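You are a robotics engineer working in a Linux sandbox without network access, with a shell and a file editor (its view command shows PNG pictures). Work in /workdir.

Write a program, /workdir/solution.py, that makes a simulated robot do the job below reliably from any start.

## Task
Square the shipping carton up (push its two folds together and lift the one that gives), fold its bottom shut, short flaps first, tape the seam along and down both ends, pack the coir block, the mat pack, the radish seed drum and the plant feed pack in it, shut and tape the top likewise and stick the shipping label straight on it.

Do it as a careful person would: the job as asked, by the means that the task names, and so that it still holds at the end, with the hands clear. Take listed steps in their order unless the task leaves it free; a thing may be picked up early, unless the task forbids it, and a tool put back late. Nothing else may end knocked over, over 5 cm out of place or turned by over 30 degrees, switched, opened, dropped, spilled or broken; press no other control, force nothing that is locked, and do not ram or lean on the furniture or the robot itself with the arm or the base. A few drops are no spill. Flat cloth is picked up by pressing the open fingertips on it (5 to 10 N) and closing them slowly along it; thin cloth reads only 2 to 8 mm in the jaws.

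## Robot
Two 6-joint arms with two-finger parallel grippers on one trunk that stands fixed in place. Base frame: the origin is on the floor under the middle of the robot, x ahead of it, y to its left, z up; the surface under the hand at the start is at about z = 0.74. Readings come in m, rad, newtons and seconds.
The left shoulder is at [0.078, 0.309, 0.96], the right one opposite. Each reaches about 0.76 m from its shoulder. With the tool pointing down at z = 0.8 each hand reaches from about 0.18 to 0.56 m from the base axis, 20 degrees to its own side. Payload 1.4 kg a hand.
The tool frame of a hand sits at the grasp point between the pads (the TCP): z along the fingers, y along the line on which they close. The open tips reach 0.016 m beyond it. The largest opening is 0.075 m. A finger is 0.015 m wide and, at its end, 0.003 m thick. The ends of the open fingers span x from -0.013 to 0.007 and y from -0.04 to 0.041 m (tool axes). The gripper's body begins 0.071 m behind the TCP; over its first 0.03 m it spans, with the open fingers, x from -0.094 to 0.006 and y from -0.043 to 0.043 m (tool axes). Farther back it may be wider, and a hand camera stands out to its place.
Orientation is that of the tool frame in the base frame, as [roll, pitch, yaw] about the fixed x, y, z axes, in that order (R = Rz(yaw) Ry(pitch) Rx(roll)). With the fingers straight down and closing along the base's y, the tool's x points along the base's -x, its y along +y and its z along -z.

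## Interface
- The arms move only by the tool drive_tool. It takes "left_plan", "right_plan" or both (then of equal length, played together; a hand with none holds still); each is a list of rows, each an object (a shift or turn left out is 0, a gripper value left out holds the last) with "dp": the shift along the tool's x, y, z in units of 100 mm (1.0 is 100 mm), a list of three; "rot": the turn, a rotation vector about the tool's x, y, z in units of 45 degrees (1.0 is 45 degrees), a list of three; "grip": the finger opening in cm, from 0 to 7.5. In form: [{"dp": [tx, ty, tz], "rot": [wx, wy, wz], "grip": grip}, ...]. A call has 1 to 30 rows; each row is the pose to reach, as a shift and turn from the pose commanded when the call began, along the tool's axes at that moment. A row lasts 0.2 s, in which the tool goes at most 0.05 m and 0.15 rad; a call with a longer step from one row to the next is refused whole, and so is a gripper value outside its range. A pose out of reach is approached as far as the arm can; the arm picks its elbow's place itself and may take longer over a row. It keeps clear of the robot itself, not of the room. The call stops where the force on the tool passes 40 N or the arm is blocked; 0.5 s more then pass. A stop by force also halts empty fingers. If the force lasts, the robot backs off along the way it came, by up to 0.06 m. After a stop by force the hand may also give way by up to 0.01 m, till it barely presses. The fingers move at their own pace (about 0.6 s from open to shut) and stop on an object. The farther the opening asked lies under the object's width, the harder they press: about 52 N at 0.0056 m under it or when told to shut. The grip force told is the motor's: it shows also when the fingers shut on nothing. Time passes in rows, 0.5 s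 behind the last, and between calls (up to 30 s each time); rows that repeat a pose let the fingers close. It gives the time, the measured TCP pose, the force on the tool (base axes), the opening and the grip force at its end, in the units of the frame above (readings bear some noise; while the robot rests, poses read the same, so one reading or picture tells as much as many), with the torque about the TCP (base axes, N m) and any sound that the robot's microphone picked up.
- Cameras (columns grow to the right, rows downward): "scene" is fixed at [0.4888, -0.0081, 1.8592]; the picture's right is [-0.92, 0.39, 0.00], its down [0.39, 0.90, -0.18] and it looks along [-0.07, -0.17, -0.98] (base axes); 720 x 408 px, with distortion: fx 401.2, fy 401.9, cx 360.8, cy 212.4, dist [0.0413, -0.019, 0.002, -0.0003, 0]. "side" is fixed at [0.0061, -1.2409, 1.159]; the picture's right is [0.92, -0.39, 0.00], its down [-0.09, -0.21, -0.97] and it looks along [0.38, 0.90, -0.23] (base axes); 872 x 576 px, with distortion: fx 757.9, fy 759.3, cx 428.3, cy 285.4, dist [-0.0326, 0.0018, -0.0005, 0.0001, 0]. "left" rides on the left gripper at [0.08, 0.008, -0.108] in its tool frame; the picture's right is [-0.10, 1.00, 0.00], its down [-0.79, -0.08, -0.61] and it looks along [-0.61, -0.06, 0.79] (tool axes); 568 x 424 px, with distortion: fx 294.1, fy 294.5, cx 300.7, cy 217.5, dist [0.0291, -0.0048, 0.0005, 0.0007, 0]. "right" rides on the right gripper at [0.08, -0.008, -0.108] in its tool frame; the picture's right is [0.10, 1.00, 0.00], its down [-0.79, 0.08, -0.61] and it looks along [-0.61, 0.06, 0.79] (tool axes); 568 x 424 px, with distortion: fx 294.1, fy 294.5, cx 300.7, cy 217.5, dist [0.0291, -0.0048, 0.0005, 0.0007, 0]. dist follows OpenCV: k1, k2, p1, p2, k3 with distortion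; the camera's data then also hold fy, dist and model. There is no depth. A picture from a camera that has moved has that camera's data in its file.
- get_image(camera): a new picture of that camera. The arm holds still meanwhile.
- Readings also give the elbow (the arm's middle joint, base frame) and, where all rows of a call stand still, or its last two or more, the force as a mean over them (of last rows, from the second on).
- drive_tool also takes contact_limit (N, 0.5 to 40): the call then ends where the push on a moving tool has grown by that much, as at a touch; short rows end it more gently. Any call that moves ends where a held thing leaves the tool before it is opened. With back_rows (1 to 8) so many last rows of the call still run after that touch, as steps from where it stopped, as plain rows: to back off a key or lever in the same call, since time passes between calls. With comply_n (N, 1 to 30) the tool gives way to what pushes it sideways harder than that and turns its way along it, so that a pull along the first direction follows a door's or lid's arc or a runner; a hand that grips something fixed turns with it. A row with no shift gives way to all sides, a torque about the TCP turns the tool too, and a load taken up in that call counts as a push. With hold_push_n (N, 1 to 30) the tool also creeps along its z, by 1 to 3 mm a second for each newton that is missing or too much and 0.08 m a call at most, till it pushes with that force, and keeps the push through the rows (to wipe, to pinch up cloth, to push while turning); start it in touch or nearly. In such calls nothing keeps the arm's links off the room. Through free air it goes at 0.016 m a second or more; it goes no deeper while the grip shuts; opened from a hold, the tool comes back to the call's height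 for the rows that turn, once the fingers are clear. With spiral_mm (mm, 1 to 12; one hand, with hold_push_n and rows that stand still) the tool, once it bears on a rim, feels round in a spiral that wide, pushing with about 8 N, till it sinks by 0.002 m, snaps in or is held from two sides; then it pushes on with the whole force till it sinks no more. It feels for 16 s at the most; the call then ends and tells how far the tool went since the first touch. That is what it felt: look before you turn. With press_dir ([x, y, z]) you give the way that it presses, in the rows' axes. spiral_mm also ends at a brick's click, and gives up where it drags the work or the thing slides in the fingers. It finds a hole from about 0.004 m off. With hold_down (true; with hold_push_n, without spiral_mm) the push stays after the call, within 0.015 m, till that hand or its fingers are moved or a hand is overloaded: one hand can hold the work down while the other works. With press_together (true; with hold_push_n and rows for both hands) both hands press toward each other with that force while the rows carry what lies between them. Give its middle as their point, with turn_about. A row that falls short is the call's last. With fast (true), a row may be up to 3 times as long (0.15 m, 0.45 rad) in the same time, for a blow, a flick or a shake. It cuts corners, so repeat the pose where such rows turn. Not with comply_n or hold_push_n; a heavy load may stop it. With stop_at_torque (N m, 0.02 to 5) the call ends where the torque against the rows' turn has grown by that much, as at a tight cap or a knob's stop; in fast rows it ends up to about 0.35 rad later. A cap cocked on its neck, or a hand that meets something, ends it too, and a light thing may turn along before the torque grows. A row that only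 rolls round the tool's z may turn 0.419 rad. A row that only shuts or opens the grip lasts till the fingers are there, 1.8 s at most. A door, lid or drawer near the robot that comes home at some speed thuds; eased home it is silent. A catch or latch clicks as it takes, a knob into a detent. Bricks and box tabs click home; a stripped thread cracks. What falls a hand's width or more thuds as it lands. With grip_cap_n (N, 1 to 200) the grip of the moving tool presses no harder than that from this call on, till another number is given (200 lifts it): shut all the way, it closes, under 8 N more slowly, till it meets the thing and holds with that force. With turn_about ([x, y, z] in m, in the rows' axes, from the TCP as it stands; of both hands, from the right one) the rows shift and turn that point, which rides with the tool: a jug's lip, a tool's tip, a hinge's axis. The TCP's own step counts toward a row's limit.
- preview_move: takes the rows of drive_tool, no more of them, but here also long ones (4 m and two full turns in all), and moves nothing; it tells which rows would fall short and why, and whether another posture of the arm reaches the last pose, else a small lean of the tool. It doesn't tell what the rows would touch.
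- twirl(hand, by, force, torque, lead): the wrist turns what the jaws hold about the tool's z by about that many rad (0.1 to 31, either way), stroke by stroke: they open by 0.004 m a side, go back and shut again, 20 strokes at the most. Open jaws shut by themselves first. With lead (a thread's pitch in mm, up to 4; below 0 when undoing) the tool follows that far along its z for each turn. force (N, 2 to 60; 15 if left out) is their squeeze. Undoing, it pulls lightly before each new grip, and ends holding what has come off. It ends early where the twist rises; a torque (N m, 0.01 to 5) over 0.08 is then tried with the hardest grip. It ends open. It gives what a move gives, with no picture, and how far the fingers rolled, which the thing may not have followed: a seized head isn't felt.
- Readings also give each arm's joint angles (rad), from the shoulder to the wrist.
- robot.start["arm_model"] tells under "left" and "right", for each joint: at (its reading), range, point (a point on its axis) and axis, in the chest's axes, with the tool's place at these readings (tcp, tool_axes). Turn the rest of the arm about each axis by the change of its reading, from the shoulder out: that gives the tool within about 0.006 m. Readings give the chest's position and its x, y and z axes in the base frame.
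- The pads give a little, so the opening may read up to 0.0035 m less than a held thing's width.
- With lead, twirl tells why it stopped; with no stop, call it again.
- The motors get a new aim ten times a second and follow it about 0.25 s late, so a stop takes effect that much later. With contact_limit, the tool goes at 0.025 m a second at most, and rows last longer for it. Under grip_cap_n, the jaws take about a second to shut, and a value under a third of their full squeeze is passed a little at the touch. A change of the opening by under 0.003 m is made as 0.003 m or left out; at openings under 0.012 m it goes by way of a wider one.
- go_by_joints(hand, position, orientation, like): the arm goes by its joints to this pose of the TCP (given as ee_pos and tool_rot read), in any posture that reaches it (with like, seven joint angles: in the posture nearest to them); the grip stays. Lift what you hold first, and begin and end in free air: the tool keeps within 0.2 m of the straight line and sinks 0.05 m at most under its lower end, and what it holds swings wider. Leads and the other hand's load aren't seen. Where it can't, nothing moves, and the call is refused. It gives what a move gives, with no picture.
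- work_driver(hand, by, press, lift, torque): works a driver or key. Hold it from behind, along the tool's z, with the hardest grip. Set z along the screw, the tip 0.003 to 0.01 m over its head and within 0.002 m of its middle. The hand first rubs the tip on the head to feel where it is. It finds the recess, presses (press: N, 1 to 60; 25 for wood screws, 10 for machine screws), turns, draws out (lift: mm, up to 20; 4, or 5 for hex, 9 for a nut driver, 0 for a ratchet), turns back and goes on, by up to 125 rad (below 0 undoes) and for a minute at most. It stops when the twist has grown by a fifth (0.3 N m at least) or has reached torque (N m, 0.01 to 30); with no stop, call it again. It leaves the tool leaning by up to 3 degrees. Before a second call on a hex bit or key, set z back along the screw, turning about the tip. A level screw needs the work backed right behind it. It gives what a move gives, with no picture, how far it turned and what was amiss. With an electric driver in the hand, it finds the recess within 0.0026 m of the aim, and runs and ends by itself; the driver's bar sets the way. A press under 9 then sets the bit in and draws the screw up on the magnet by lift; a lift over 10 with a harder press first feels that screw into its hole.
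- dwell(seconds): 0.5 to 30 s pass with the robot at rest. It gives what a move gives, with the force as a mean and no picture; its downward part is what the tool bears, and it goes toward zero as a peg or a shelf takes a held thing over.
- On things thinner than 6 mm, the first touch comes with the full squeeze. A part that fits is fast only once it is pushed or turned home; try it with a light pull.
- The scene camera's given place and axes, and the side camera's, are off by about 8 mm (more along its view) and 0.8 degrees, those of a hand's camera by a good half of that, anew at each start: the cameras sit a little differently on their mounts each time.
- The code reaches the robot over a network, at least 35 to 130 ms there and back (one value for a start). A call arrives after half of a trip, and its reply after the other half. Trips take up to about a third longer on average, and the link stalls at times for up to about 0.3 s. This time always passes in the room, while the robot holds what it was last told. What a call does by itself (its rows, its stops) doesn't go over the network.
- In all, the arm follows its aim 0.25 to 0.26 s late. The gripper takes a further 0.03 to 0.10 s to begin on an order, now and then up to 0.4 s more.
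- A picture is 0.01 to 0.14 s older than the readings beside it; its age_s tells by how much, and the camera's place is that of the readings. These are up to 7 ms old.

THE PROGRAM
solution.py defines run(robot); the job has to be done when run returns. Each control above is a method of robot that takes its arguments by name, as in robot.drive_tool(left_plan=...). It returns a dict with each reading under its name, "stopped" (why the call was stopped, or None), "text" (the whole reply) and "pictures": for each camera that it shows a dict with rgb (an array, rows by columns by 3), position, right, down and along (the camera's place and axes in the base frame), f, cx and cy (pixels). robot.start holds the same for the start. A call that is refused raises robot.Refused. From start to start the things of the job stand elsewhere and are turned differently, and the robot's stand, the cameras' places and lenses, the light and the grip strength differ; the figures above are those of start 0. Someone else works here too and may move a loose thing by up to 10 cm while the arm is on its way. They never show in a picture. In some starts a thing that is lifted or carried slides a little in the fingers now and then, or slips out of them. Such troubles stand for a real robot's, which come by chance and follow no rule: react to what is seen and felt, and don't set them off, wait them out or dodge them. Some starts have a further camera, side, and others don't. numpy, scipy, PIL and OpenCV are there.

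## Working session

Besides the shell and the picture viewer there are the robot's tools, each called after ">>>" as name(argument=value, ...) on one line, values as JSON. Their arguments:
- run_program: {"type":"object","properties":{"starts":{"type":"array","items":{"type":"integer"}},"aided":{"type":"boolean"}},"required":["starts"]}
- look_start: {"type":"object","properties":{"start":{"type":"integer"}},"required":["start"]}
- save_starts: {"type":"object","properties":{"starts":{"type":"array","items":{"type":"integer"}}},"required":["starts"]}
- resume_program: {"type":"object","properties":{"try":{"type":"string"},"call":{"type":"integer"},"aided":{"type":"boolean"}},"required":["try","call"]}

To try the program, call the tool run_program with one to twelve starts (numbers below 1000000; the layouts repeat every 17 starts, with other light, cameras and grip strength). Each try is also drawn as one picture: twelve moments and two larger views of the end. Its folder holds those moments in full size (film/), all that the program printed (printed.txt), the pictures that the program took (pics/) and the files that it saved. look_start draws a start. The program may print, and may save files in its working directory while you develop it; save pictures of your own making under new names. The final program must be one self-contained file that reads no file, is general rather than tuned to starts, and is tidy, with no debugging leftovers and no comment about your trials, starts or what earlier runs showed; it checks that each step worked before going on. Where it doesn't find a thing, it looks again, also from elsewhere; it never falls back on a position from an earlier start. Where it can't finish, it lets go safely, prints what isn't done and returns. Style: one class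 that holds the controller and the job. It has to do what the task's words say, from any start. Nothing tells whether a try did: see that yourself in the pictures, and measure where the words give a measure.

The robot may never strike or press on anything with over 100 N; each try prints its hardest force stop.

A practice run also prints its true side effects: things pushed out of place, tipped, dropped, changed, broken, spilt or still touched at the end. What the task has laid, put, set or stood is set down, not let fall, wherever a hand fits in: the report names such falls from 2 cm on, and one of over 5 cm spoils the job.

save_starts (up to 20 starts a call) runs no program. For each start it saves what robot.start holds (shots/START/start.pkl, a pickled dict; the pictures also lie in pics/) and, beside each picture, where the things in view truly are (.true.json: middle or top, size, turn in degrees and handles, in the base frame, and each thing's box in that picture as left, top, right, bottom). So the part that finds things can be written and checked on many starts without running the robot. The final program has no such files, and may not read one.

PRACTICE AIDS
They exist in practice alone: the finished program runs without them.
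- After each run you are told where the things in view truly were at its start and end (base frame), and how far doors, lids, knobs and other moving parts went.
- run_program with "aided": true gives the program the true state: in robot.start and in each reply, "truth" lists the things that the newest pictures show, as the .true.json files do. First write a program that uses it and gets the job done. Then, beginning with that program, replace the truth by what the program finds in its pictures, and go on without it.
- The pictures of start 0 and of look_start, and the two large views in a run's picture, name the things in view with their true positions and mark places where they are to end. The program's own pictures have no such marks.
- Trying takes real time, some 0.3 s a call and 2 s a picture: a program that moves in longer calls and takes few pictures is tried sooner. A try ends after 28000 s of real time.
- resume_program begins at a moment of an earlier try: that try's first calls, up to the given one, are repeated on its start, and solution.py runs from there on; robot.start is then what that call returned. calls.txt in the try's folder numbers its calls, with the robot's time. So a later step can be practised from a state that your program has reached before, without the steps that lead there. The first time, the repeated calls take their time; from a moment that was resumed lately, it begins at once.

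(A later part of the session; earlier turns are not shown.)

```bash
cd /workdir; cat src/80_job.py; cat src/70_tape.py
```

```text
    # ------------------------------------------------------------ the job

    def squaring_steps(self, goal):
        for _ in range(2):
            if not np.allclose(np.c_[goal.p, goal.R], np.c_[self.things["carton"].p, self.things["carton"].R], atol=0.005):
                self.lay_out(goal)
        if goal.angle < 68:
            self.square_up()
        self.carry_carton(-1, self.work.spot, -90)

    def closing_steps(self, work):
        self.note("carton", Record(kind="carton", angle=88, flaps={}, p=vec(*work.spot, self.table_z + HEIGHT / 2 + FLAP), R=rot(Z, -90) @ rot(X, -90)))
        for end in (-1, 1):
            self.fold_flaps()
            self.carry_carton(end, work.spot, work.yaw)
            if norm(self.things["carton"].p[:2] - work.spot) > 0.01:
                raise Trouble("the carton cannot be turned there")
            self.fold_flaps()
            self.stow("right")
            self.bear_gun(WORKING_GRASP)
            self.hold_flaps()
            self.tape_seam()
            self.unload("right")
            if end < 0:
                self.tumble(work)
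                self.tumble(work)
                self.carry_carton(1, work.spot, -90)
        gun = self.things["gun"]
        gaps = [box_distance(gun.p + GUN_BALLS[:, :3] @ gun.R.T, box) - GUN_BALLS[:, 3] for box in solid(self.things["carton"])]
        self.rehearsal.gap = min(self.rehearsal.gap, np.min(gaps) - 0.015)

    def plan_work(self):
        """Chooses where and how turned the carton is to be closed, by going through the steps in thought."""
        choices = sorted(product((0.425, 0.41, 0.44), np.arange(-0.21, 0.1, 0.03), (0, -5, 5)),
                         key=lambda c: abs(c[0] - 0.425) + abs(c[1] + 0.025) + abs(c[2]) / 250)
        self.zones["work"] = best = cheapest(lambda work: self.rehearse(Packer.closing_steps, work),
                                             [Record(spot=vec(x, y), yaw=np.clip(-21 + 100 * y, -36, -22) + turn) for x, y, turn in choices], 1.7)
        self.work = best.choice
        log('   work', self.work.spot, self.work.yaw, best.cost, best.room, best.gap, best.apart, best.why)

    def plan_squaring(self):
        """Chooses where to square the carton: where it lies if that will do, else as near there as may be."""
        carton = self.things["carton"]

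        def effort(goal):
            return norm(goal.p - carton.p) / 0.2 + abs(wrap(heading(goal.R[:, 0]) - heading(carton.R[:, 0]))) / 60

        goals = [changed(carton, p=vec(x, side * y, carton.p[2]), R=rot(Z, side * yaw))
                 for x, y, yaw, side in product((0.34, 0.37, 0.4, 0.43, 0.46), np.arange(0, 0.3, 0.04), range(80, 121, 10), (-1, 1))]
        goals = [goal for goal in goals if all(self.inside_table(goal.p + np.outer((-0.22, 0, 0.22), goal.R[:, 0])) > (0.03, 0.07, 0.03))]
        goals = [carton] + sorted((goal for goal in goals if effort(goal) > 0.2), key=effort)[:200]
        bonus = 1.5 * self.tries["sliding the carton"] + 5 * (carton.angle > 5)
        self.zones["squaring"] = best = cheapest(lambda goal: self.rehearse(Packer.squaring_steps, goal, effort(goal) / 2 or -bonus), goals, 1)
        log('   squaring', best.choice.p, heading(best.choice.R[:, 0]), effort(best.choice), best.cost, best.room, best.gap, best.apart, best.why)
        return best.choice

    def tape(self):
        """Presses the long flaps down and tapes the seam."""
        self.take_gun(WORKING_GRASP)
        self.hold_flaps()
        if self.tape_seam():
            self.taped.add(self.lid().end)
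        self.stow("left", outward=20)
        self.put_down("right", self.arms["right"].load.thing)

    def next_step(self):
        """What has to be done now, going by what was last seen: its name, the method and its arguments."""
        carton, gun, end = self.things["carton"], self.things["gun"], 1 if self.taped else -1
        part = "top" if end > 0 else "bottom"

        def angles(walls):
            return [carton.flaps.get((wall, end), 0) for wall in walls]

        def folded(walls):
            return min(angles(walls)) > (35 if walls is LONG else 66)

        if len(self.taped) < 2:
            self.zones.pop("squaring", None)
            lying = abs(carton.R[2, 2]) > 0.5 and not self.taped
            goal = self.plan_squaring() if lying else carton
            parking = self.plan_parking()
            for name in self.in_the_way():
                return f"moving the {name} aside", self.relocate, name
            if parking is not gun:
                return "laying the tape gun ready", self.shift_gun, parking
            if goal is not carton:
                return "sliding the carton", self.lay_out, goal
            if lying and carton.angle < 68:
                return "squaring the carton", self.square_up, self.tries["squaring the carton"] % 3 != 1
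            if end * carton.R[2, 1] < 0.5 and abs(carton.R[2, 2]) < 0.5:
                task = f"tipping the carton onto its {'end' if abs(carton.R[2, 1]) > 0.5 else 'bottom'}"
                return task, self.tumble, self.work, 90, (0, 4, -4, 7, -7)[self.tries[task] % 5]
            yaw = self.work.yaw if folded(SHORT) else -90
            astray = norm(carton.p[:2] - self.work.spot) / 0.012 + abs(wrap(heading(carton.R[:, 0]) - yaw, 180)) / 6
            if folded(LONG) and astray > (4 if self.tries[f"taping the {part}"] < 2 else 1.5) and self.tries["setting the carton straight"] < 2:
                return "setting the carton straight", self.tumble, self.work, 0
            if end * carton.R[2, 1] < 0.5 or astray > (2.5 if folded(SHORT) and not folded(LONG) else 4):
                return f"standing the carton {part} up at {yaw:.0f} degrees", self.carry_carton, end, self.work.spot, yaw
            if max(angles(LONG)) > 7 + 2 * self.tries[f"opening the {part}"] and min(angles(SHORT)) < 15:
                return f"opening the {part}", self.spread_flaps
            for name in SLOTS:
                if end > 0 and name in self.things:
                    self.zones.clear()
                    return f"packing the {name}", self.pack, name
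            if not folded(LONG):
                return f"folding the {part}'s {'long' if folded(SHORT) else 'short'} flaps", self.fold_flaps
            return f"taping the {part}", self.tape
        if norm(gun.p - self.gun_home.p) > 0.02 or gun.R[:, 0] @ self.gun_home.R[:, 0] < cos(8):
            return "putting the tape gun back", self.shift_gun, self.gun_home
        if not self.label:
            return "sticking the label on", self.stick_label
        return None

    def recover(self):
        """After a step has gone wrong: puts back what is still held, lets go of the carton and backs away."""
        for hand, arm in sorted(self.arms.items(), key=lambda item: not item[1].load):
            pose = self.pose(hand)
            if arm.load and self.gap(hand) < arm.load.width - 0.012:
                self.missed = arm.load.thing.kind
                self.fallen.add(self.missed)
                self.release(hand, changed(arm.load.thing, p=vec(*pose.p[:2], arm.load.thing.p[2])), 0.03)
            with suppress(Trouble):
                self.move(0.06, **{one: self.pose(one) for one in ([hand] if arm.load else SIDE)})
                if not arm.load:
                    self.unload(hand)
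                    self.set_grip(hand, max(self.gap(hand), 0.015))
                self.move(0.06, **{hand: self.raised(hand, pose, 0.04)})
            if not arm.in_step:
                self.resync(hand)
            if arm.load:
                self.put_down(hand, arm.load.thing)
        self.stow(*sorted(SIDE, key=lambda hand: -self.aim(hand).p[2]), outward=20)

    def do_job(self):
        try:
            self.persist("surveying the table", self.survey)
            self.mark('cal')
            self.plan_work()
            self.work_on()
            print("The carton is packed, taped and labelled.")
        except Exception as trouble:
            left = {"the bottom": -1 not in self.taped, **{f"packing the {name}": name not in self.packed for name in GOODS},
                    "the top": 1 not in self.taped, "the label": not self.label}
            print(f"Stopped, because {trouble}. Not done: {', '.join(filter(left.get, left))}.")
            log('EXC', trouble, self.where(trouble))
        self.attempt("clearing the hands", self.stow, *SIDE)

    def persist(self, task, *step):
        if not any(self.attempt(task, *step) for _ in range(3)):
            raise Trouble(f"{task} does not work")

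    def attempt(self, task, method, *arguments):
        """Does one step; tells whether it went through without trouble."""
        try:
            method(*arguments)
            return True
        except Exception as trouble:
            print(f"While {task}: {trouble}.")
            log('TROUBLE', trouble if isinstance(trouble, Trouble) else 'BUG ' + repr(trouble), self.where(trouble))
        for _ in range(3):
            self.seed += 1
            with suppress(Trouble):
                self.recover()
                break
        return False

    def work_on(self):
        while step := self.next_step():
            task, before = step[0], self.things["carton"]
            self.tries[task] += 1
            if self.tries[task] > 9:
                raise Trouble(f"{task} does not work")
            log('>>', task)
            self.attempt(*step)
            self.persist("looking at the carton", self.observe, before)
            if self.missed:
                self.persist(f"looking for the {self.missed}", self.hunt, self.missed)
                self.missed = None
            self.mark(task)

    # ------------------------------------------------------------ taping

    def take_gun(self, grasp, skew=0):
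        def way_to(gun):
            return Way(gun.p + gun.R @ grasp.p, gun.R @ rot(Z, skew) @ grasp.R)

        self.travel(right=self.raised("right", way_to(self.things["gun"])._replace(grip=0.06), 0.06))
        gun = self.confirm("gun", "right")
        self.move(0.06, right=way_to(gun))
        self.grasp("right", "gun", grasp, 0.022)
        self.gun_home = self.gun_home or gun
        self.bear_gun(grasp)
        self.move(0.08, right=self.raised("right", way_to(gun), 0.05))

    def bear_gun(self, grasp):
        arm = self.arms["right"]
        arm.held = np.c_[(GUN_BALLS[:, :3] - grasp.p) @ grasp.R, GUN_BALLS[:, 3]]
        arm.weight, arm.weight_at, arm.contact = 4.6, (vec(0.11, 0.015, 0) - grasp.p) @ grasp.R, (ROLLER - grasp.p) @ grasp.R

    def plain_grasp(self, place):
        """A grasp of the gun's handle that serves where it lies and at a place. Closing askew, the pads turn the gun square."""
        gun = self.things["gun"]
        tilt, flip, skew, along = grid(range(-20, 66, 5), (0, 180), range(-30, 31, 10), (0.015, -0.02))
        holds, turns = leaning(flip, tilt, flip), np.stack([gun.R @ rot(Z, skew), [place.R] * len(skew)], 1)
        p = vec(gun.p, place.p) + along[:, None, None] * vec(gun.R[:, 0], place.R[:, 0])
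        best = self.rate("right", p, turns @ holds[:, None], 0.06, (tilt / 50) ** 2 + np.abs(skew) / 5 + 3 * (along < 0) + flip / 90,
                         ("table",), ("gun", "arm", *GOODS), [solid(gun)[1:], solid(place)[1:]], 0.012, 0.2)[0]
        return changed(best, place=place, hold=Way(along[best.index] * X, holds[best.index]), skew=skew[best.index])

    def plan_parking(self):
        """A place for the gun, clear of the work, where the hand can take it from the roller's side. It may lie there already.

        While the carton lies and needs much room, a place farther off will do for the time being.
        """
        gun = self.things["gun"]
        self.zones.pop("gun", None)
        x, y, yaw = grid(np.arange(0.1, 0.7, 0.02), np.arange(-0.8, -0.2, 0.02), range(-40, 120, 10))
        spots, turns = np.vstack([gun.p, np.c_[x, y, 0 * x + gun.p[2]]]), np.vstack([[gun.R], rot(Z, yaw)])

        def plan(choice):
            grasp, some = choice
            q, room = true_inverse(spots[some] + turns[some] @ grasp.p, turns[some] @ grasp.R, "right", self.arms["right"].error)
            keep = np.flatnonzero((room > 0.06) & (q[:, 5] > -0.5))
            p, R = spots[keep], turns[keep]
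            centres = p[:, None] + GUN_BALLS[:, :3] @ np.swapaxes(R, 1, 2)
            gap = np.min([self.free_room(centres, ("gun", *GOODS)), self.zone_gap(centres), self.zone_gap(centres - 0.02 * Z)], 0)
            gap = (gap - GUN_BALLS[:, 3]).min(1)
            crowd = sum((norm(centres - self.things[name].p) < 0.1).any(1) for name in GOODS if name in self.things)
            moves = 4 * (keep > 0) + 5.5 * (grasp is not WORKING_GRASP) + 3 * norm(p - gun.p + 0.1 * (R - gun.R)[..., 0])
            best = self.rate("right", (p + R @ grasp.p)[:, None], (R @ grasp.R)[:, None], 0.06,
                             6 * np.maximum(1 - gap / 0.025, 0) ** 2 + 0.3 * crowd + moves, ("table",), ("gun", "carton", "arm", *GOODS))[0]
            log('   park', grasp is WORKING_GRASP, keep[best.index] > 0, p[best.index], heading(R[best.index, :, 0]), gap[best.index], best.cost, best.room, best.gap)
            return changed(best, place=changed(gun, p=p[best.index], R=R[best.index]) if keep[best.index] else gun)

        choices = [(WORKING_GRASP, slice(1)), (WORKING_GRASP, slice(None)), (Way(0.015 * X, leaning(0, 40, 0)), slice(None))]
        place = cheapest(plan, choices[:2 + ("squaring" in self.zones)], 5).place
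        self.zones["gun"] = Record(boxes=solid(place), balls=vec(*[(*at.p + 0.03 * at.R[:, 0], 0.04) for at in (gun, place)]))
        return place

    def shift_gun(self, place):
        """Lays the gun down at a place or, if no one grasp will do for that, as nearly so as one will."""
        gun = self.things["gun"]
        stops = [changed(place, p=place.p + part * (gun.p - place.p), R=rot(Z, turn) @ place.R)
                 for turn, part in product(sorted(range(-165, 181, 15), key=abs), (0, 0.3, 0.6))]
        stops = [stop for stop in stops if min(self.free_room(stop.p + GUN_BALLS[:, :3] @ stop.R.T, ("gun",)) - GUN_BALLS[:, 3]) > 0.012]
        best = cheapest(self.plain_grasp, [place] + stops, 12)
        log('   shift gun', best.place is place, best.place.p, heading(best.place.R[:, 0]), best.hold.R[:, 2], best.skew, best.cost, best.room, best.gap)
        self.take_gun(best.hold, best.skew)
        self.put_down("right", best.place)

    def gun_at(self, point, lean, push=ZERO):
        """The hand's pose that has the roller's axis at a point in the lid's axes and the handle leaning ahead."""
        lid = self.lid()
        R = lid.R @ rot(Y, -lean) @ np.column_stack([-Z, X, -Y]) @ WORKING_GRASP.R
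        return Way(lid.at(*point) - self.roller_arm(R, lid.R @ push), R, None, lid.R @ push)

    def guide_gun(self, speed, *ways):
        """Moves the gun, while the left hand holds the carton down and pushes it back against the roller."""
        hold = self.aim("left")
        self.move(speed, right=list(ways), left=[hold._replace(push=vec(*-0.45 * way.push[:2], hold.push[2])) for way in ways])

    def roller_arm(self, R, push):
        """From the tool to the roller. The gun yields in the fingers as it pushes."""
        arm = R @ self.arms["right"].contact
        return arm - np.cross(np.cross(arm, push), arm) / GRASP_STIFFNESS

    def roller(self):
        lid, pose = self.lid(), self.pose("right")
        return (pose.p + self.roller_arm(pose.R, self.arms["right"].push) - lid.p) @ lid.R

    def correct_roller(self, error):
        """Notes that the roller lies so far, in the lid's axes, from where the grasp should have put it."""
        self.arms["right"].contact = self.arms["right"].contact + self.lid().R @ error @ self.pose("right").R

    def sight_roller(self):
        """Shows the roller to the left hand's camera, which looks along the seam, to learn where it truly is."""
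        if self.rehearsal:
            return
        empty, lid = self.look("left"), self.lid()
        self.travel(right=self.gun_at((0.145, 0, 0.06), 12))
        self.settle("right")
        change = np.subtract(*(tints(cv2.GaussianBlur(view.rgb, (3, 3), 0.8)) for view in (self.look("left"), empty)))
        y, z = np.mgrid[-60:61, -50:26] / 1000
        pixels = project(empty, lid.p + (self.roller() + np.dstack([0 * y, y, z])) @ lid.R.T)
        roller = np.pad(np.ones((51, 10)), ((8, 8), (9, 0)))
        new = sample(np.minimum(norm(change * np.float32((0.8, 2, 2))), 1) * empty.open, pixels)
        score = cv2.filter2D(new, -1, roller / roller.sum() - (1 - roller) / (1 - roller).sum())
        error = vec(0, y.flat[score.argmax()], z.flat[score.argmax()] + ROLLER_RADIUS)
        log('   check roller', error, score.max())
        if score.max() < 0.3 or norm(error) > 0.035:
            raise Trouble("the roller is not where it should be")
        self.correct_roller(error)

    def roller_miss(self, at, trust=0.004):
        """How far the pressing roller is from a point of its track. It rests on the card, so a miss in that way is an error of the readings."""
        point, _, inward, _ = tape_track(at)
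        if not self.rehearsal:
            self.correct_roller(np.clip((point - self.roller()) @ inward, -trust, trust) * inward)
        miss = point - self.roller()
        if abs(miss @ inward) > 0.015:
            raise Trouble("the roller has left its track")
        return miss - (miss @ inward) * inward

    def land_roller(self, start, at):
        """Lifts the roller and sets it down lightly elsewhere on its track. Pressed round a corner, the soft arm would jump off."""
        point, _, inward, lean = tape_track(at)
        self.guide_gun(0.06, *[self.gun_at(p - 0.011 * way, leans) for p, _, way, leans in map(tape_track, np.linspace(start, at, 6))])
        for _ in range(3):
            miss = point - self.roller()
            log('   hover', miss)
            if norm(miss - (miss @ inward) * inward) < 0.004:
                break
            self.settle("right")
        self.guide_gun(0.04, self.gun_at(point + 0.008 * inward, lean, 1.8 * inward))
        log('   landed', self.roller())
        self.roller_miss(at, 0.01)

    def roll_tape(self, at, until):
        """Presses the roller along a straight part of its track; harder, if the tape is not heard to unroll. Tells all that was heard."""
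        def press(target):
            nonlocal extra
            point, ahead, inward, lean = tape_track(target)
            self.guide_gun(0.05, self.gun_at(point, lean, (target > at) * 0.7 * ahead + (self.tape_force - 1.5 * inward[2]) * inward + extra))
            miss = self.roller_miss(target)
            extra = np.clip(extra + vec(35, 70, 70) * miss, -4, 4)
            log('   roll', target, self.roller(), extra.round(1), mm((self.arms['right'].contact @ WORKING_GRASP.R.T + WORKING_GRASP.p - ROLLER)), self.heard)
            return target - max(0, miss @ ahead - 0.004)

        extra, laid, heard, self.heard = ZERO, at, "", ""
        press(at)
        for _ in range(16):
            heard, self.heard = heard + self.heard, ""
            at = press(min(at + np.clip((until - at) / 2, 0.014, 0.024), until))
            if "rip" in self.heard or self.tape_force > 9 or self.rehearsal:
                laid = at
            if at > laid + 0.021:
                self.tape_force, at = self.tape_force + 1, press(laid)
            elif at > until - 0.003:
                return heard + self.heard
        raise Trouble("the tape gun does not move on")

    def lift_off(self, hand, height=0.03):
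        aim = self.aim(hand)
        self.move(0.06, **{hand: [Way(aim.p, aim.R), Way(aim.p + height * Z, aim.R)]})

    def tape_seam(self):
        """Lays a strip up the far wall, along the seam and down the near wall, and cuts it by leaning the gun back.

        Tells whether the strip was heard to unroll without tearing on the way.
        """
        lid = self.lid()
        R = leaning(lid.yaw - 90, 45, lid.yaw + 90)
        ways = [by_tip(lid.at(0, 0.058, 0.03), R, 0.07), by_tip(lid.at(0, 0.058, 0.004), R, 0.07, -20 * Z)]
        above, aside = map(self.easer("left", ways, range(-20, 21, 5), range(-10, 41, 10)), ways)
        self.move(0.08, right=self.gun_at((0.1, 0, 0.04), 0))
        self.land_roller(-0.085, -0.085)
        self.land_roller(-0.085, -0.172)
        heard = [self.roll_tape(-0.172, -0.136).replace("snap", "", 1)]
        self.land_roller(-0.136, -0.091)
        heard.append(self.roll_tape(-0.091, -0.04))
        self.lift_off("left", 0.02)
        self.travel(left=above)
        self.move(0.05, left=aside)
        heard.append(self.roll_tape(-0.04, 0.091))
        self.land_roller(0.091, 0.143)
        heard.append(self.roll_tape(0.145, 0.161))
        for last in (0.171, 0.181):
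            if self.roll_tape(last - 0.01, last):
                break
        whole = all("rip" in sounds and "snap" not in sounds for sounds in heard)
        end, self.heard = tape_track(last)[0], ""
        for lean in (38, 30, 22, 14, 5, -5):
            blade = max(0, 0.023 * cos(lean) - 0.012 * sin(lean) - ROLLER_RADIUS)
            self.guide_gun(0.05, self.gun_at(end - blade * X, lean, 3 * X - Z))
            if self.rehearsal or "snap" in self.heard:
                break
        self.move(0.06, right=[self.gun_at(point, lean) for point in (end, end - 0.03 * X, (-0.15, 0, 0.05))])
        self.lift_off("left")
        log('   check tape', whole, lean, self.tape_force, *heard)
        return whole
```

```bash
cd /workdir; cat Q; echo; cat S; echo; ./Q 098_start83 'packing the drum' | head -40
```

```text
#!/bin/bash
# Q RUN 'from' ['to'] : compact log of one step
d=$(ls -d /workdir/runs/$1* | tail -1); awk -v a="$2" -v b="${3:-^== }" '$0~a{f=1} f{print} f&&$0~b&&$0!~a{exit}' $d/log.txt | grep -v "   spot\|hardest" | sed -E 's/^ +box/ #/; s/ [bt]:0,0,0,0//g; s/^ ([0-9]+) [0-9]+s/\1/; s/\(the readings.*//; s/0\.([0-9])/.\1/g; s/, /,/g' | tr '\n' '~' | sed 's/~ #/ #/g' | tr '~' '\n' | cut -c1-${CUT:-170}

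#!/bin/bash
# S [run] : step-level log of the last (or given) run
d=$(ls -d /workdir/runs/${1:-}* | tail -1); grep -E "^(>>|==|TROUBLE|EXC|DONE|real)|   (carton|confirm|guesses|work|squaring|calibrated|check)|stopped :" $d/log.txt | sed 's/^== \([0-9]*\).*/   =\1/; s/(the readings are from after the stop)//; s/play:[0-9]* //g; s/send:[0-9]* *//g; s/a move was cut short: //' | grep -v "! stopped" | cut -c1-${CUT:-170}
```

```bash
cd /workdir; cat src/50_find.py
```

```text
    # ------------------------------------------------------------ finding the things

    def spot(self, name, views, reach=None, leeway=0.0):
        """Looks for a thing in pictures, anywhere or within reach of where it last was. Gives the best match and notes it, if it is sure."""
        known = self.things.get(name)
        others = [box for other, thing in (self.things | self.packed).items() if name not in (other, "carton") for box in solid(thing)]
        views = [changed(view, nearness=nearness(view, others)) for view in views]

        def allowed(p):
            on_table = self.inside_table(p) > -0.02 if self.table and name not in ("table", "leaflet") else p[:, 0] > 0
            return on_table & (norm(p - known.p) < reach) if reach else on_table

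        def match(size, looks, doubt=0.0):
            best = search(views, looks, self.table_z + {"gun": 0.029, "carton": 0.006}.get(name, 0),
                          allowed, range(-60, 61, 8) if name in ("table", "leaflet") else range(0, 360, 15))
            return changed(best, kind=name, size=size, score=best.score - doubt, angle=2, flaps={})

        tipped = fallen_looks(name) if name in GOODS and name in self.fallen else []
        found = max([match(GOODS.get(name), LOOKS[name])] + [match(*way, 0.1) for way in tipped], key=lambda best: best.score)
        found.sure = found.score > SURE[name] and found.seen > (0.2 if name in ("table", "leaflet") else 0.7)
        log('   spot', self.tell_spot(name, found, found.sure))
        if found.sure and name == "table":
            self.table = found
        elif found.sure and not (leeway and norm(found.p - known.p) < leeway):
            self.things[name] = found
        return found

    def spot_best(self, name, *sets, **options):
        return any(self.spot(name, views, **options).sure for views in sets)

    def hunt(self, name):
        """Looks for a thing from above, and with the hands' cameras at whatever is like it and all over the table."""
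        self.stow(*SIDE)
        views, seen = [self.look("scene")], []
        guess = self.things[name].p if name in self.things else vec(0.4, {"gun": -0.5, "feeder": 0.4}.get(name, 0), self.table_z)
        unseen = sorted((vec(*arm_foot(hand)[:2], self.table_z) + far * rot(Z, side * azimuth)[:, 0] for (hand, side), (far, azimuth)
                         in product(SIDE.items(), ((0.4, -40), (0.6, -20), (0.3, 0), (0.55, 15), (0.42, 40), (0.38, 70)))),
                        key=lambda point: -norm(point - guess)) + [guess]
        while unseen:
            found = self.spot(name, views if self.mounts["scene"].any() else views[-1:])
            checked = any(norm(found.p - point) < 0.1 for point in seen)
            if found.sure and (checked or name not in GOODS):
                return
            seen.append(found.p if seen and found.score > 0.55 and not checked else unseen.pop())
            hand = self.nearer_hand(seen[-1])
            with suppress(Trouble):
                self.stow(OTHER[hand])
                self.aim_camera(hand, seen[-1], -Z if self.in_carton(seen[-1]) else seen[-1] - arm_foot(hand) - 0.5 * Z, 0.38)
                views.append(self.look(hand))
        raise Trouble(f"the {name} is nowhere to be seen")

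    def in_carton(self, point):
        return bool(self.taped) and all(np.abs((point - self.lid().p) @ self.lid().R)[:2] < (LENGTH / 2, WIDTH / 2))

    @staticmethod
    def nearer_hand(point):
        return "left" if point[1] > 0 else "right"

    def survey(self):
        """Finds everything on the table, and calibrates arms and cameras on the flat carton."""
        self.stow(*SIDE)
        views = [self.first_view, self.look("scene")]
        for name in LOOKS:
            self.spot(name, views)
        if "carton" not in self.things:
            self.hunt("carton")
        for hand in SIDE:
            for way in self.survey_poses(hand, 12):
                with suppress(Trouble):
                    self.travel(**{hand: way})
                    views.append(self.look(hand))
            self.stow(hand)
        for _ in range(2):
            self.orient_flat_carton(views)
            fit = self.calibrate(views)
        log('   calibrated', fit)
        if fit < 0.6:
            raise Trouble("the pictures of the flat carton do not agree")
        missing = [name for name in LOOKS if name != "carton" and not self.spot_best(name, views[:2], views)]
        for name in missing:
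            self.things.pop(name, None)
            self.hunt(name)

    def orient_flat_carton(self, views):
        """The slit between the upper flaps lies off the middle, away from the fold that gives."""
        carton = self.things["carton"]
        slits = vec(*product(np.linspace(0.02, 0.04, 21), (-0.11, -0.09, -0.07, 0.07, 0.09, 0.11), (0.005,))).reshape(21, 6, 3)
        depth = np.zeros(2)
        for view, k in product(views, (0, 1)):
            pixels = project(view, carton.p + slits @ (carton.R @ rot(Z, 180 * k)).T)
            if sample(view.open, pixels).all() and (view.camera == "scene" or self.mounts[view.camera].any()):
                light = sample(view.tints[..., 0], pixels).mean(1)
                depth[k] += np.median(light) - light.min()
        log('   slit', depth)
        self.things["carton"] = changed(carton, R=carton.R @ rot(Z, 180 * (depth[0] > depth[1])))

    def fit_carton(self, views, guess, reaches):
        """Fits the carton's place, squareness and loose flaps to its outline. Its score is the share of the outline that shows."""
        loose = [(wall, end) for wall in WALLS for end in (-1, 1) if end not in self.taped and guess.angle > 5]
        spread = np.r_[0.03, 0.03, 0.002, 15, 0.5 if self.taped or guess.angle < 5 else 15, [6] * len(loose)]
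        others = [box for name, thing in self.things.items() if name != "carton" for box in solid(thing)]

        def model(x):
            carton = changed(guess, R=rot(Z, x[3]) @ guess.R, angle=guess.angle + x[4])
            low = min(plate.centre @ carton.R[2] - np.abs(carton.R[2] @ plate.axes) @ plate.half
                      for key, plate in carton_plates(carton).items() if key in WALLS or key in loose and abs(carton.R[2, 1]) > 0.5)
            carton.p = vec(*guess.p[:2], self.table_z - low + CARD * (bool(self.taped) and carton.R[2, 1] > 0.5)) + x[:3]
            carton.flaps = guess.flaps | {key: guess.flaps.get(key, 0) + turn for key, turn in zip(loose, x[5:])}
            return carton, placed(carton_plates(carton).values(), carton.p, carton.R)

        def misses(x):
            boxes = model(x)[1]
            return np.concatenate([((project(view, spots(boxes, which, local)) - found) * normal).sum(1)
                                   for view, which, local, found, normal in matches])

        x = np.zeros(len(spread))
        for reach in reaches:
            boxes, matches, count = model(x)[1], [], 1
            for view in views:
                which, local, normal = outline(view, boxes)
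                points = spots(boxes, which, local)
                pixels = project(view, points)
                offset, fall = find_steps(view, pixels, normal, reach if view.camera in SIDE else max(reach / 2.5, 3))
                shown = ~behind(view.p, points, others) & (sample(view.open, pixels + vec(-5, 0, 5)[:, None, None] * normal).min(0) > 0.5)
                good, count = shown & (fall > 0.18), count + shown.sum()
                matches.append((view, which[good], local[good], (pixels + offset[:, None] * normal)[good], normal[good]))
            x = improve(misses, x, spread, reach / 4, 0.15)
        return changed(model(x)[0], score=np.sum(np.abs(misses(x)) < 2) / count, count=count)

    def scan_flap(self, views, carton, key):
        """The angle at which the free edges of a flap show, if that is clearly another than the one assumed."""
        others = placed([plate for other, plate in carton_plates(carton).items() if other != key], carton.p, carton.R)
        places = np.vstack([np.linspace((-0.9, 1, 0), (0.9, 1, 0), 16), *[np.linspace((side, -0.2, 0), (side, 0.9, 0), 6) for side in (-1, 1)]])
        assumed, angles, scores = carton.flaps[key], np.arange(-60, 96, 2), []
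        for angle in angles:
            flap = placed([carton_plates(changed(carton, flaps={key: angle}))[key]], carton.p, carton.R)[0]
            points, along = flap.centre + places * (1, key[1], 1) * flap.half @ flap.axes.T, flap.axes.T[[0] * 16 + [1] * 12]
            weights = [sample(view.open, project(view, points)) * ~behind(view.p, points, others) for view in views]
            scores.append((np.sum(np.multiply(weights, [edginess(view, points, along) for view in views])) + 4) / (np.sum(weights) + 12))
        needed = max(np.max(scores, where=np.abs(angles - assumed) < 7, initial=0) + 0.12, 0.71 if assumed > 75 else 0.57)
        return angles[np.argmax(scores)] if max(scores) > needed else assumed

    def find_carton(self, views, before):
        """Finds the carton as the last step should have left it or, failing that, as it may be instead."""
        expected, reaches = self.things["carton"], (24, 14, 8, 5, 3)

        def anywhere(guess):
            points = np.vstack([lattice(plate._replace(half=plate.half * (0.93, 0.93, 0)), 3)[::3] for plate in carton_plates(guess).values()])
            found = search(views, [("card", points @ guess.R.T)], guess.p[2], lambda p: norm(p - guess.p) < (0.2 if best.score > 0.3 else 0.35), range(-90, 90, 10))
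            return self.fit_carton(views, changed(guess, p=found.p, R=found.R @ guess.R) if found.score else guess, reaches)

        best = self.fit_carton(views, expected, reaches)
        if best.score < 0.75:
            guesses = [expected, before]
            if abs(expected.R[2, 2]) > 0.5:
                guesses += [changed(expected, angle=angle, p=vec(*expected.p[:2], self.table_z + CARD + WIDTH / 2 * sin(angle))) for angle in (20, 40, 60)]
            fits = [best, self.fit_carton(views, before, reaches), *map(anywhere, guesses)]
            if max(fit.score for fit in fits) < 0.65:
                fits += [self.fit_carton(views, changed(guess, p=guess.p + vec(x, y, 0)), (50, 35, *reaches))
                         for guess, x, y in product((expected, before), *[(-0.06, 0, 0.06)] * 2)]
            log('   guesses', [round(fit.score, 2) for fit in fits[:7]], max(fit.score for fit in fits))
            best = max(fits, key=lambda fit: fit.score + 0.03 * (fit is fits[0]))
        end = round(best.R[2, 1])
        if end and end not in self.taped:
            flaps = best.flaps | {(wall, end): self.scan_flap(views, best, (wall, end)) for wall in WALLS}
            best = best if flaps == best.flaps else self.fit_carton(views, changed(best, flaps=flaps), reaches[2:])
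        log('   carton', self.tell_carton(best))
        if best.score < 0.45:
            raise Trouble("the carton is not to be made out")
        self.things["carton"] = best

    def watch(self, hand):
        self.aim_camera(hand, self.things["carton"].p, vec(0.4, -0.65 * SIDE[hand], -0.65), 0.36)

    def observe(self, before):
        """Looks at the carton from both sides and from above, and finds the loose things anew."""
        for hand in sorted(SIDE, key=lambda hand: self.aim(hand).p[2]):
            self.watch(hand)
        views = [self.look(camera) for camera in self.mounts]
        self.find_carton(views, before)
        for name in ("gun", *GOODS):
            if name in self.things:
                near = [view for view in views[:-1] if norm(view.p - self.things[name].p) < 0.5]
                self.spot_best(name, views[-1:], near + views[-1:], reach=0.16, leeway=0.025)
        if self.tries["sticking the label on"]:
            self.label = self.find_label(views)

    def confirm(self, name, *hands):
        """Just before hands meet a thing, looks whether it is still there."""
        known = self.things[name]
        if self.rehearsal:
            return known
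        views = [self.look(camera) for camera in (*hands, "scene")]
        if name == "carton":
            found = self.fit_carton(views, known, (10, 5, 3))
            log('   confirm', self.tell_carton(found))
            if found.count > 40 and (found.score < 0.35 or norm(found.p - known.p) > 0.01):
                raise Trouble("the carton has moved")
            return known
        found = trace(views[0], known) if name in GOODS else None
        log('   confirm', found and self.tell_spot(name, changed(found, seen=1), found.score > 0.85))
        if found and found.score > 0.85:
            self.things[name] = found
        elif not self.spot(name, views, 0.16).sure:
            self.tries[name] += 1
            if self.tries[name] % 2:
                self.missed = name
                raise Trouble(f"the {name} is not where it was")
        elif norm(self.things[name].p - known.p) > 0.02 or np.any(self.things[name].size != known.size):
            raise Trouble(f"the {name} has moved")
        return self.things[name]
```

```bash
cd /workdir; ./S 098_start83 | grep -n "packing" ; ./Q 098_start83 'packing the radish' | head -40; ./Q 098_start83 'packing the seed' | head -40; grep -n "SLOTS\|^GOODS" -A2 src/10_shapes.py src/25_looks.py src/00_geometry.py | head -20
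```

```text
66:>> packing the mat pack
72:>> packing the coir block
77:>> packing the coir block
83:>> packing the radish seed drum
89:>> packing the plant feed pack
>> packing the radish seed drum
   slot [.0,-2.0,1.0,-12.0,.0,.02]
   slot [27.0,-4.0,.0,.0,.0,.006]
   pack right 4.567 [4.6,.002,.18,.04]
505 L 318,390,1023 e-1,0,1 r0 F4,1,5 g0
506 R 523,-474,849 e4,-2,0 r1 F-10,3,-1 g73
   confirm radi .99/1.0 err 5,2,0 0
510 R 521,-479,789 e1,-1,0 r0 F1,1,3 g73
511 R 521,-478,789 e0,0,0 r0 F-4,2,1 g73
512 R 520,-478,789 e0,0,0 r0 F-9,7,1 g50
513 R 516,-476,835 e-5,2,-13 r2 F0,0,-5 g50 [3,-1,-1 t2]
515 R 466,-85,974 e-1,0,-5 r1 F1,0,3 g50 [-4,2,3 t8]
   confirm .66/160 at 444,-86,797 y91 w91 90,90,90,90 0,1,1,0 err 3,-1,1 max 4
519 R 463,-85,867 e-4,0,1 r1 F3,0,6 g50 [-5,2,4 t1]
520 R 467,-86,867 e0,-1,1 r0 F-10,-6,2 g50 [-6,5,3 t1]
521 R 436,-84,851 e-31,1,49 r7 F-2,0,30 g50 [-7,4,6 t8] # b:89,89,90,90 t:0,-1,0,1 w89 [.357,-.086,.795] y91 t82
522 R 464,-90,799 e-3,-5,-2 r2 F2,2,4 g60 [-62,20,-7 t0] # b:89,89,90,90 t:0,-1,0,0 w89 [.349,-.086,.796] y96 t90
523 R 466,-87,973 e-1,-2,-7 r1 F1,0,-4 g60 # b:89,89,90,90 t:0,-1,-1,-1 w89 [.351,-.085,.796] y96 t90
525 R 347,-269,948 e-2,2,-2 r0 F0,2,3 g0
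526 L 356,75,965 e0,0,-3 r1 F-6,3,-3 g0
   guesses [.53,.53,.54,.54,.59,.51,.52] .595
   carton .59/459 at 431,-81,792 y95 w92 90,90,90,90 2,0,-1,-1 err 3,-4,-4 max 8
== 532 packing the radish seed drum
   park True False [.241,-.742,.772] 29.664 .048 .0 .472 .052
>> packing the plant feed pack
   slot [9.0,2.0,.0,4.0,.0,.013]
   slot [9.0,.0,.0,.0,.0,.013]
   pack right .756 [.8,.01,.39,.034]
533 L 318,389,1021 e-1,0,0 r0 F4,0,4 g0
534 R 480,-551,851 e0,2,4 r0 F-8,7,0 g73
   confirm plan 1.00/1.0 err -2,-9,0 -3
538 R 482,-560,787 e3,-2,0 r1 F-11,10,1 g73
539 R 480,-560,788 e2,-1,1 r1 F-8,8,1 g73
540 R 479,-559,787 e0,-1,0 r0 F-6,6,1 g39
541 R 477,-556,835 e-2,2,-12 r1 F1,0,-4 g39 [0,-8,-2 t2]
542 R 389,-83,981 e-6,0,-4 r1 F-1,-1,1 g39 [-1,-6,5 t9]
   confirm .75/189 at 431,-80,797 y97 w91 90,90,90,90 3,-2,-1,1 err 4,-3,1 max 6
546 R 395,-83,870 e0,1,-2 r0 F1,1,3 g39 [-2,-8,4 t0]
547 R 392,-86,871 e-2,-2,0 r1 F5,3,-1 g39 [-4,-8,3 t0]
548 R 393,-84,829 e-2,0,22 r1 F3,1,15 g39 [-2,-8,6 t0]
src/10_shapes.py:8:GOODS = {"coir block": vec(0.085, 0.052, 0.032), "mat pack": vec(0.095, 0.05, 0.028),
src/10_shapes.py-9-         "radish seed drum": vec(0.05, 0.05, 0.044), "plant feed pack": vec(0.04, 0.04, 0.042)}
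src/10_shapes.py:10:SLOTS = {"mat pack": (-0.066, -0.012), "coir block": (0.066, -0.015), "radish seed drum": (0, 0.028), "plant feed pack": (0, -0.034)}
src/10_shapes.py-11-ROLL, ROLLER, ROLLER_RADIUS = vec(0.125, 0.026, 0), vec(0.234, -0.034, 0), 0.012
src/10_shapes.py-12-GUN_BALLS = np.vstack([np.linspace((-0.05, 0, 0, 0.018), (0.06, 0, 0, 0.018), 4), (0.19, -0.01, 0, 0.029), (0.222, -0.028, 0, 0.028),
```

```bash
cd /workdir; d=$(ls -d runs/098_start83*); ls $d | head -20; ls $d/pics | awk -F_ '$1>=500 && $1<=560' | head -20; ls $d/pics | tail -3; grep -n "fall" $d/*.txt | head; ./Q 098_start83 'packing the mat' 'packing the radish' | cut -c1-120 | head -70
```

```text
calls.txt
film
film.png
log.txt
mark_100.pk
mark_121.pk
mark_139.pk
mark_179.pk
mark_200.pk
mark_222.pk
mark_248.pk
mark_270.pk
mark_293.pk
mark_365.pk
mark_387.pk
mark_409.pk
mark_431.pk
mark_457.pk
mark_478.pk
mark_504.pk
509_left.json
509_left.png
511_right.json
511_right.png
512_scene.json
512_scene.png
513_side.json
513_side.png
517_right.json
517_right.png
518_scene.json
518_scene.png
525_right.json
525_right.png
526_scene.json
526_scene.png
535_left.json
535_left.png
537_right.json
537_right.png
844_scene.png
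845_side.json
845_side.png
>> packing the mat pack
   slot [9.0,.0,1.0,-12.0,.015,.006]
   slot [9.0,.0,.0,-12.0,.015,.013]
   pack right 9.973 [9.8,-.002,.52,.025]
432 L 320,389,1022 e1,-1,1 r0 F6,0,3 g0
433 R 528,-369,834 e-2,3,1 r1 F-13,1,-1 g73
   confirm mat  1.00/1.0 err 6,-1,0 0
437 R 533,-370,772 e-1,1,-1 r0 F0,-1,3 g73
438 R 531,-369,769 e-3,2,-4 r0 F-11,2,1 g73
439 R 532,-369,769 e-3,2,-3 r1 F-6,0,2 g49
NEAR pick:1831 {'r:coir': 2}
440 R 531,-368,822 e-4,2,-10 r2 F2,0,-4 g49 [-2,2,2 t1]
441 R 410,-30,964 e-6,-3,-6 r2 F6,2,0 g49 [-4,1,4 t13]
   confirm .52/156 at 448,-91,798 y90 w91 90,90,90,90 0,3,0,2 err 6,1,2 max 6
445 R 414,-29,854 e-2,-1,-4 r1 F0,-1,3 g49 [-4,1,6 t12]
446 R 413,-27,856 e-2,0,-1 r0 F-3,-2,-4 g49 [-4,1,4 t12]
447 R 409,-25,802 e-7,3,10 r2 F2,0,8 g49 [-5,1,6 t14] # b:89,89,90,90 t:0,0,0,1 w89 [.364,-.093,.796] y90 t90
448 R 407,-27,803 e-9,0,11 r2 F1,0,1 g60 [-2,1,-22 t0] # b:89,89,90,90 t:0,0,0,1 w89 [.364,-.09,.796] y91 t90
449 R 415,-26,964 e-1,2,-6 r1 F-5,-1,-2 g60 # b:89,89,90,90 t:0,-1,0,1 w89 [.364,-.086,.796] y90 t90
450 R 351,-274,939 e-2,1,-2 r1 F1,1,4 g0
451 L 357,68,977 e1,-2,0 r0 F-7,3,-4 g0
   guesses [.56,.56,.55,.55,.57,.55,.54] .567
   carton .56/506 at 439,-84,793 y89 w91 90,90,90,90 0,6,4,-1 err -1,1,-3 max 5
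== 457 packing the mat pack
   park True False [.241,-.742,.772] 29.664 .048 .0 .472 .052
>> packing the coir block
   slot [9.0,.0,1.0,12.0,.028,.006]
   slot [9.0,.0,.0,12.0,.028,.02]
   pack right 21.965 None
   relocate right [.425,-.325,.743] 1.883 1.456 .048
458 R 634,-329,837 e6,0,4 r2 F-14,2,0 g74
   confirm coir 1.00/1.0 err -5,-5,0 0
462 R 639,-328,775 e2,0,1 r0 F-15,2,2 g74
463 R 640,-327,772 e3,1,-2 r1 F12,-3,-1 g74
464 R 639,-326,769 e2,1,-5 r1 F4,-1,0 g54
465 R 632,-326,816 e-5,1,-18 r2 F15,-3,-3 g53 [-2,-5,6 t3]
466 R 420,-324,818 e-4,1,-6 r1 F10,-1,-4 g53 [-1,1,8 t5]
467 R 422,-325,772 e-2,0,-2 r0 F0,0,3 g53 [-1,2,9 t5]
468 R 420,-325,767 e-3,0,-7 r0 F-5,1,3 g53 [-2,2,9 t4]
469 R 422,-325,766 e-2,0,-8 r0 F-1,-1,3 g75 [-3,1,8 t0]
470 R 423,-325,829 e-1,0,-5 r1 F0,0,-5 g75
471 R 348,-270,948 e-3,2,-2 r1 F4,-4,-3 g0
472 L 358,76,965 e0,1,-3 r1 F0,0,4 g0
   guesses [.59,.59,.61,.61,.1,.61,.06] .613
   carton .59/484 at 440,-80,795 y90 w91 90,90,90,90 -1,9,2,0 err -1,6,-1 max 8
== 478 packing the coir block
   park True False [.241,-.742,.772] 29.664 .048 .0 .472 .052
>> packing the coir block
   slot [9.0,.0,1.0,12.0,.028,.006]
   slot [9.0,.0,.0,12.0,.015,.02]
   pack right 6.243 [6.2,.002,.31,.065]
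479 L 319,389,1023 e0,-1,1 r0 F5,0,4 g0
480 R 408,-323,834 e0,1,-3 r0 F-9,0,0 g73
   confirm coir .99/1.0 err -4,0,0 1
484 R 405,-324,776 e-1,0,-1 r0 F-1,0,3 g73
485 R 407,-323,777 e0,0,0 r0 F-8,-1,2 g73
486 R 406,-323,776 e0,1,0 r1 F-4,0,1 g52
487 R 404,-320,832 e-2,4,-5 r1 F1,-1,-5 g52 [-3,1,0 t0]
488 R 407,-141,978 e-1,1,-3 r1 F1,-1,2 g52 [-3,0,2 t13]
   confirm .61/166 at 440,-85,797 y91 w91 90,90,90,90 0,0,2,-1 err -1,0,1 max 2
492 R 407,-139,866 e0,3,-2 r1 F-2,-1,1 g52 [-4,0,1 t12]
493 R 408,-142,865 e1,1,-3 r1 F-9,-4,-2 g52 [-5,4,2 t12]
494 R 405,-143,801 e-2,-1,-2 r0 F-1,0,3 g52 [-6,3,2 t12]
495 R 405,-143,801 e-3,0,-2 r0 F-1,0,3 g62 [-6,4,-16 t0]
496 R 409,-144,980 e1,-1,-1 r0 F2,2,-4 g62
497 R 351,-267,947 e0,0,-4 r1 F0,1,3 g0
498 L 359,77,967 e0,-1,-2 r0 F-7,3,-3 g0
   guesses [.58,.58,.59,.59,.07,.57,.1] .59
   carton .58/488 at 438,-84,793 y90 w91 90,90,90,90 1,8,3,-2 err -3,2,-3 max 5
== 504 packing the coir block
```

```bash
cd /workdir; cat > pk.py <<'E'
import glob,re,sys
rows=[]
for d in sorted(glob.glob('runs/'+sys.argv[1]+'*_start*')):
    try: L=open(d+'/log.txt').read().split('\n')
    except: continue
    name=None
    for i,l in enumerate(L):
        if l.startswith('>>'):
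            name=l[15:20] if l.startswith('>> packing') else None; slots=[]; pk=None
        if name and l.startswith('   slot'): slots.append(l[8:])
        if name and l.startswith('   pack'): pk=l[8:]
        if name and l.startswith('   confirm') and ' at ' in l:
            m=[x for x in L[i+1:i+12] if re.match(r' ?\d+ \d+s [LR]',x)]
            if len(m)<4: continue
            g=re.search(r'e(-?\d+),(-?\d+),(-?\d+) r\d+ F(\S+)',m[2]); g2=re.search(r'e(-?\d+),(-?\d+),(-?\d+)',m[3])
            s=slots[0 if pk.startswith('left') else -1]
            rows.append((int(g[3]),d[5:],name,g[0],g2[0],s,pk))
rows.sort(reverse=True)
print(len(rows), [sum(r[0]>t for r in rows) for t in (5,10,15,20,30)])
for r in rows[:int(sys.argv[2])]: print(*r)
E
python3 pk.py 09 16
```

```text
109 [46, 43, 36, 9, 1]
49 098_start83 radis e-31,1,49 r7 F-2,0,30 e-3,-5,-2 [270.0, -40.0, 0.0, 0.0, 0.0, 0.006] right 4.567 [4.6, 0.002, 0.18, 0.04]
24 098_start57 mat p e-1,-1,24 r0 F4,-4,14 e-3,-2,22 [90.0, 0.0, 10.0, -12.0, 0.015, 0.006] left 11.99 [9.5, -0.002, 0.3, 0.009]
24 098_start100 mat p e-2,3,24 r1 F-1,-1,12 e-6,1,26 [90.0, 0.0, 10.0, -12.0, 0.015, 0.006] left 4.729 [4.7, 0.002, 0.39, 0.06]
23 097_start34 mat p e-2,1,23 r1 F0,-2,13 e-2,2,23 [90.0, 0.0, 5.0, -12.0, 0.028, 0.006] right 3.916 [3.9, 0.003, 0.67, 0.043]
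23 097_start34 coir  e-4,-4,23 r1 F5,-4,13 e-3,-2,27 [90.0, 0.0, 15.0, 8.0, 0.028, 0.006] left 14.132 [14.1, -0.005, 0.08, 0.044]
22 098_start83 plant e-2,0,22 r1 F3,1,15 e-5,-3,-3 [90.0, 0.0, 0.0, 0.0, 0.0, 0.013] right 0.756 [0.8, 0.01, 0.39, 0.034]
21 097_start41 mat p e-2,1,21 r1 F0,-1,13 e-6,0,24 [90.0, 0.0, 10.0, -12.0, 0.015, 0.006] left 9.592 [9.6, -0.002, 0.41, 0.045]
21 097_start37 coir  e-5,-1,21 r1 F-1,3,11 e-5,-2,21 [90.0, 0.0, 10.0, 12.0, 0.015, 0.006] left 4.171 [4.2, 0.002, 0.48, 0.02]
21 094_start49 mat p e-1,0,21 r0 F1,-2,15 e-4,0,23 [90.0, 0.0, 10.0, -12.0, 0.015, 0.006] right 3.702 [3.7, 0.003, 0.86, 0.042]
20 098_start69 mat p e-5,-1,20 r1 F4,-3,14 e-7,-2,20 [90.0, 0.0, 10.0, -12.0, 0.015, 0.006] left 6.752 [6.7, 0.0, 0.41, 0.014]
20 098_start66 mat p e0,1,20 r0 F1,-1,12 e-3,0,22 [90.0, 0.0, 5.0, -12.0, 0.028, 0.006] left 4.274 [4.3, 0.002, 0.31, 0.045]
20 098_start66 coir  e-6,-3,20 r2 F3,1,10 e-8,-4,23 [90.0, 0.0, 10.0, 12.0, 0.015, 0.006] left 4.604 [4.6, 0.002, 0.35, 0.043]
20 098_start117 coir  e-4,-2,20 r2 F0,0,11 e-7,-4,23 [90.0, 0.0, 10.0, 12.0, 0.015, 0.006] left 6.273 [6.3, 0.0, 0.31, 0.02]
20 098_start100 coir  e-8,-3,20 r4 F3,-2,14 e-8,-3,20 [90.0, 0.0, 10.0, 12.0, 0.015, 0.006] left 5.765 [5.8, 0.001, 0.36, 0.06]
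20 097_start50 mat p e-3,0,20 r1 F3,-1,11 e-5,1,22 [90.0, 0.0, 5.0, -12.0, 0.028, 0.006] left 7.085 [6.9, -0.0, 0.34, 0.019]
20 097_start48 coir  e-5,1,20 r1 F5,-2,14 e-6,1,20 [90.0, 0.0, 10.0, 12.0, 0.015, 0.006] left 3.561 [3.5, 0.003, 0.52, 0.013]
```

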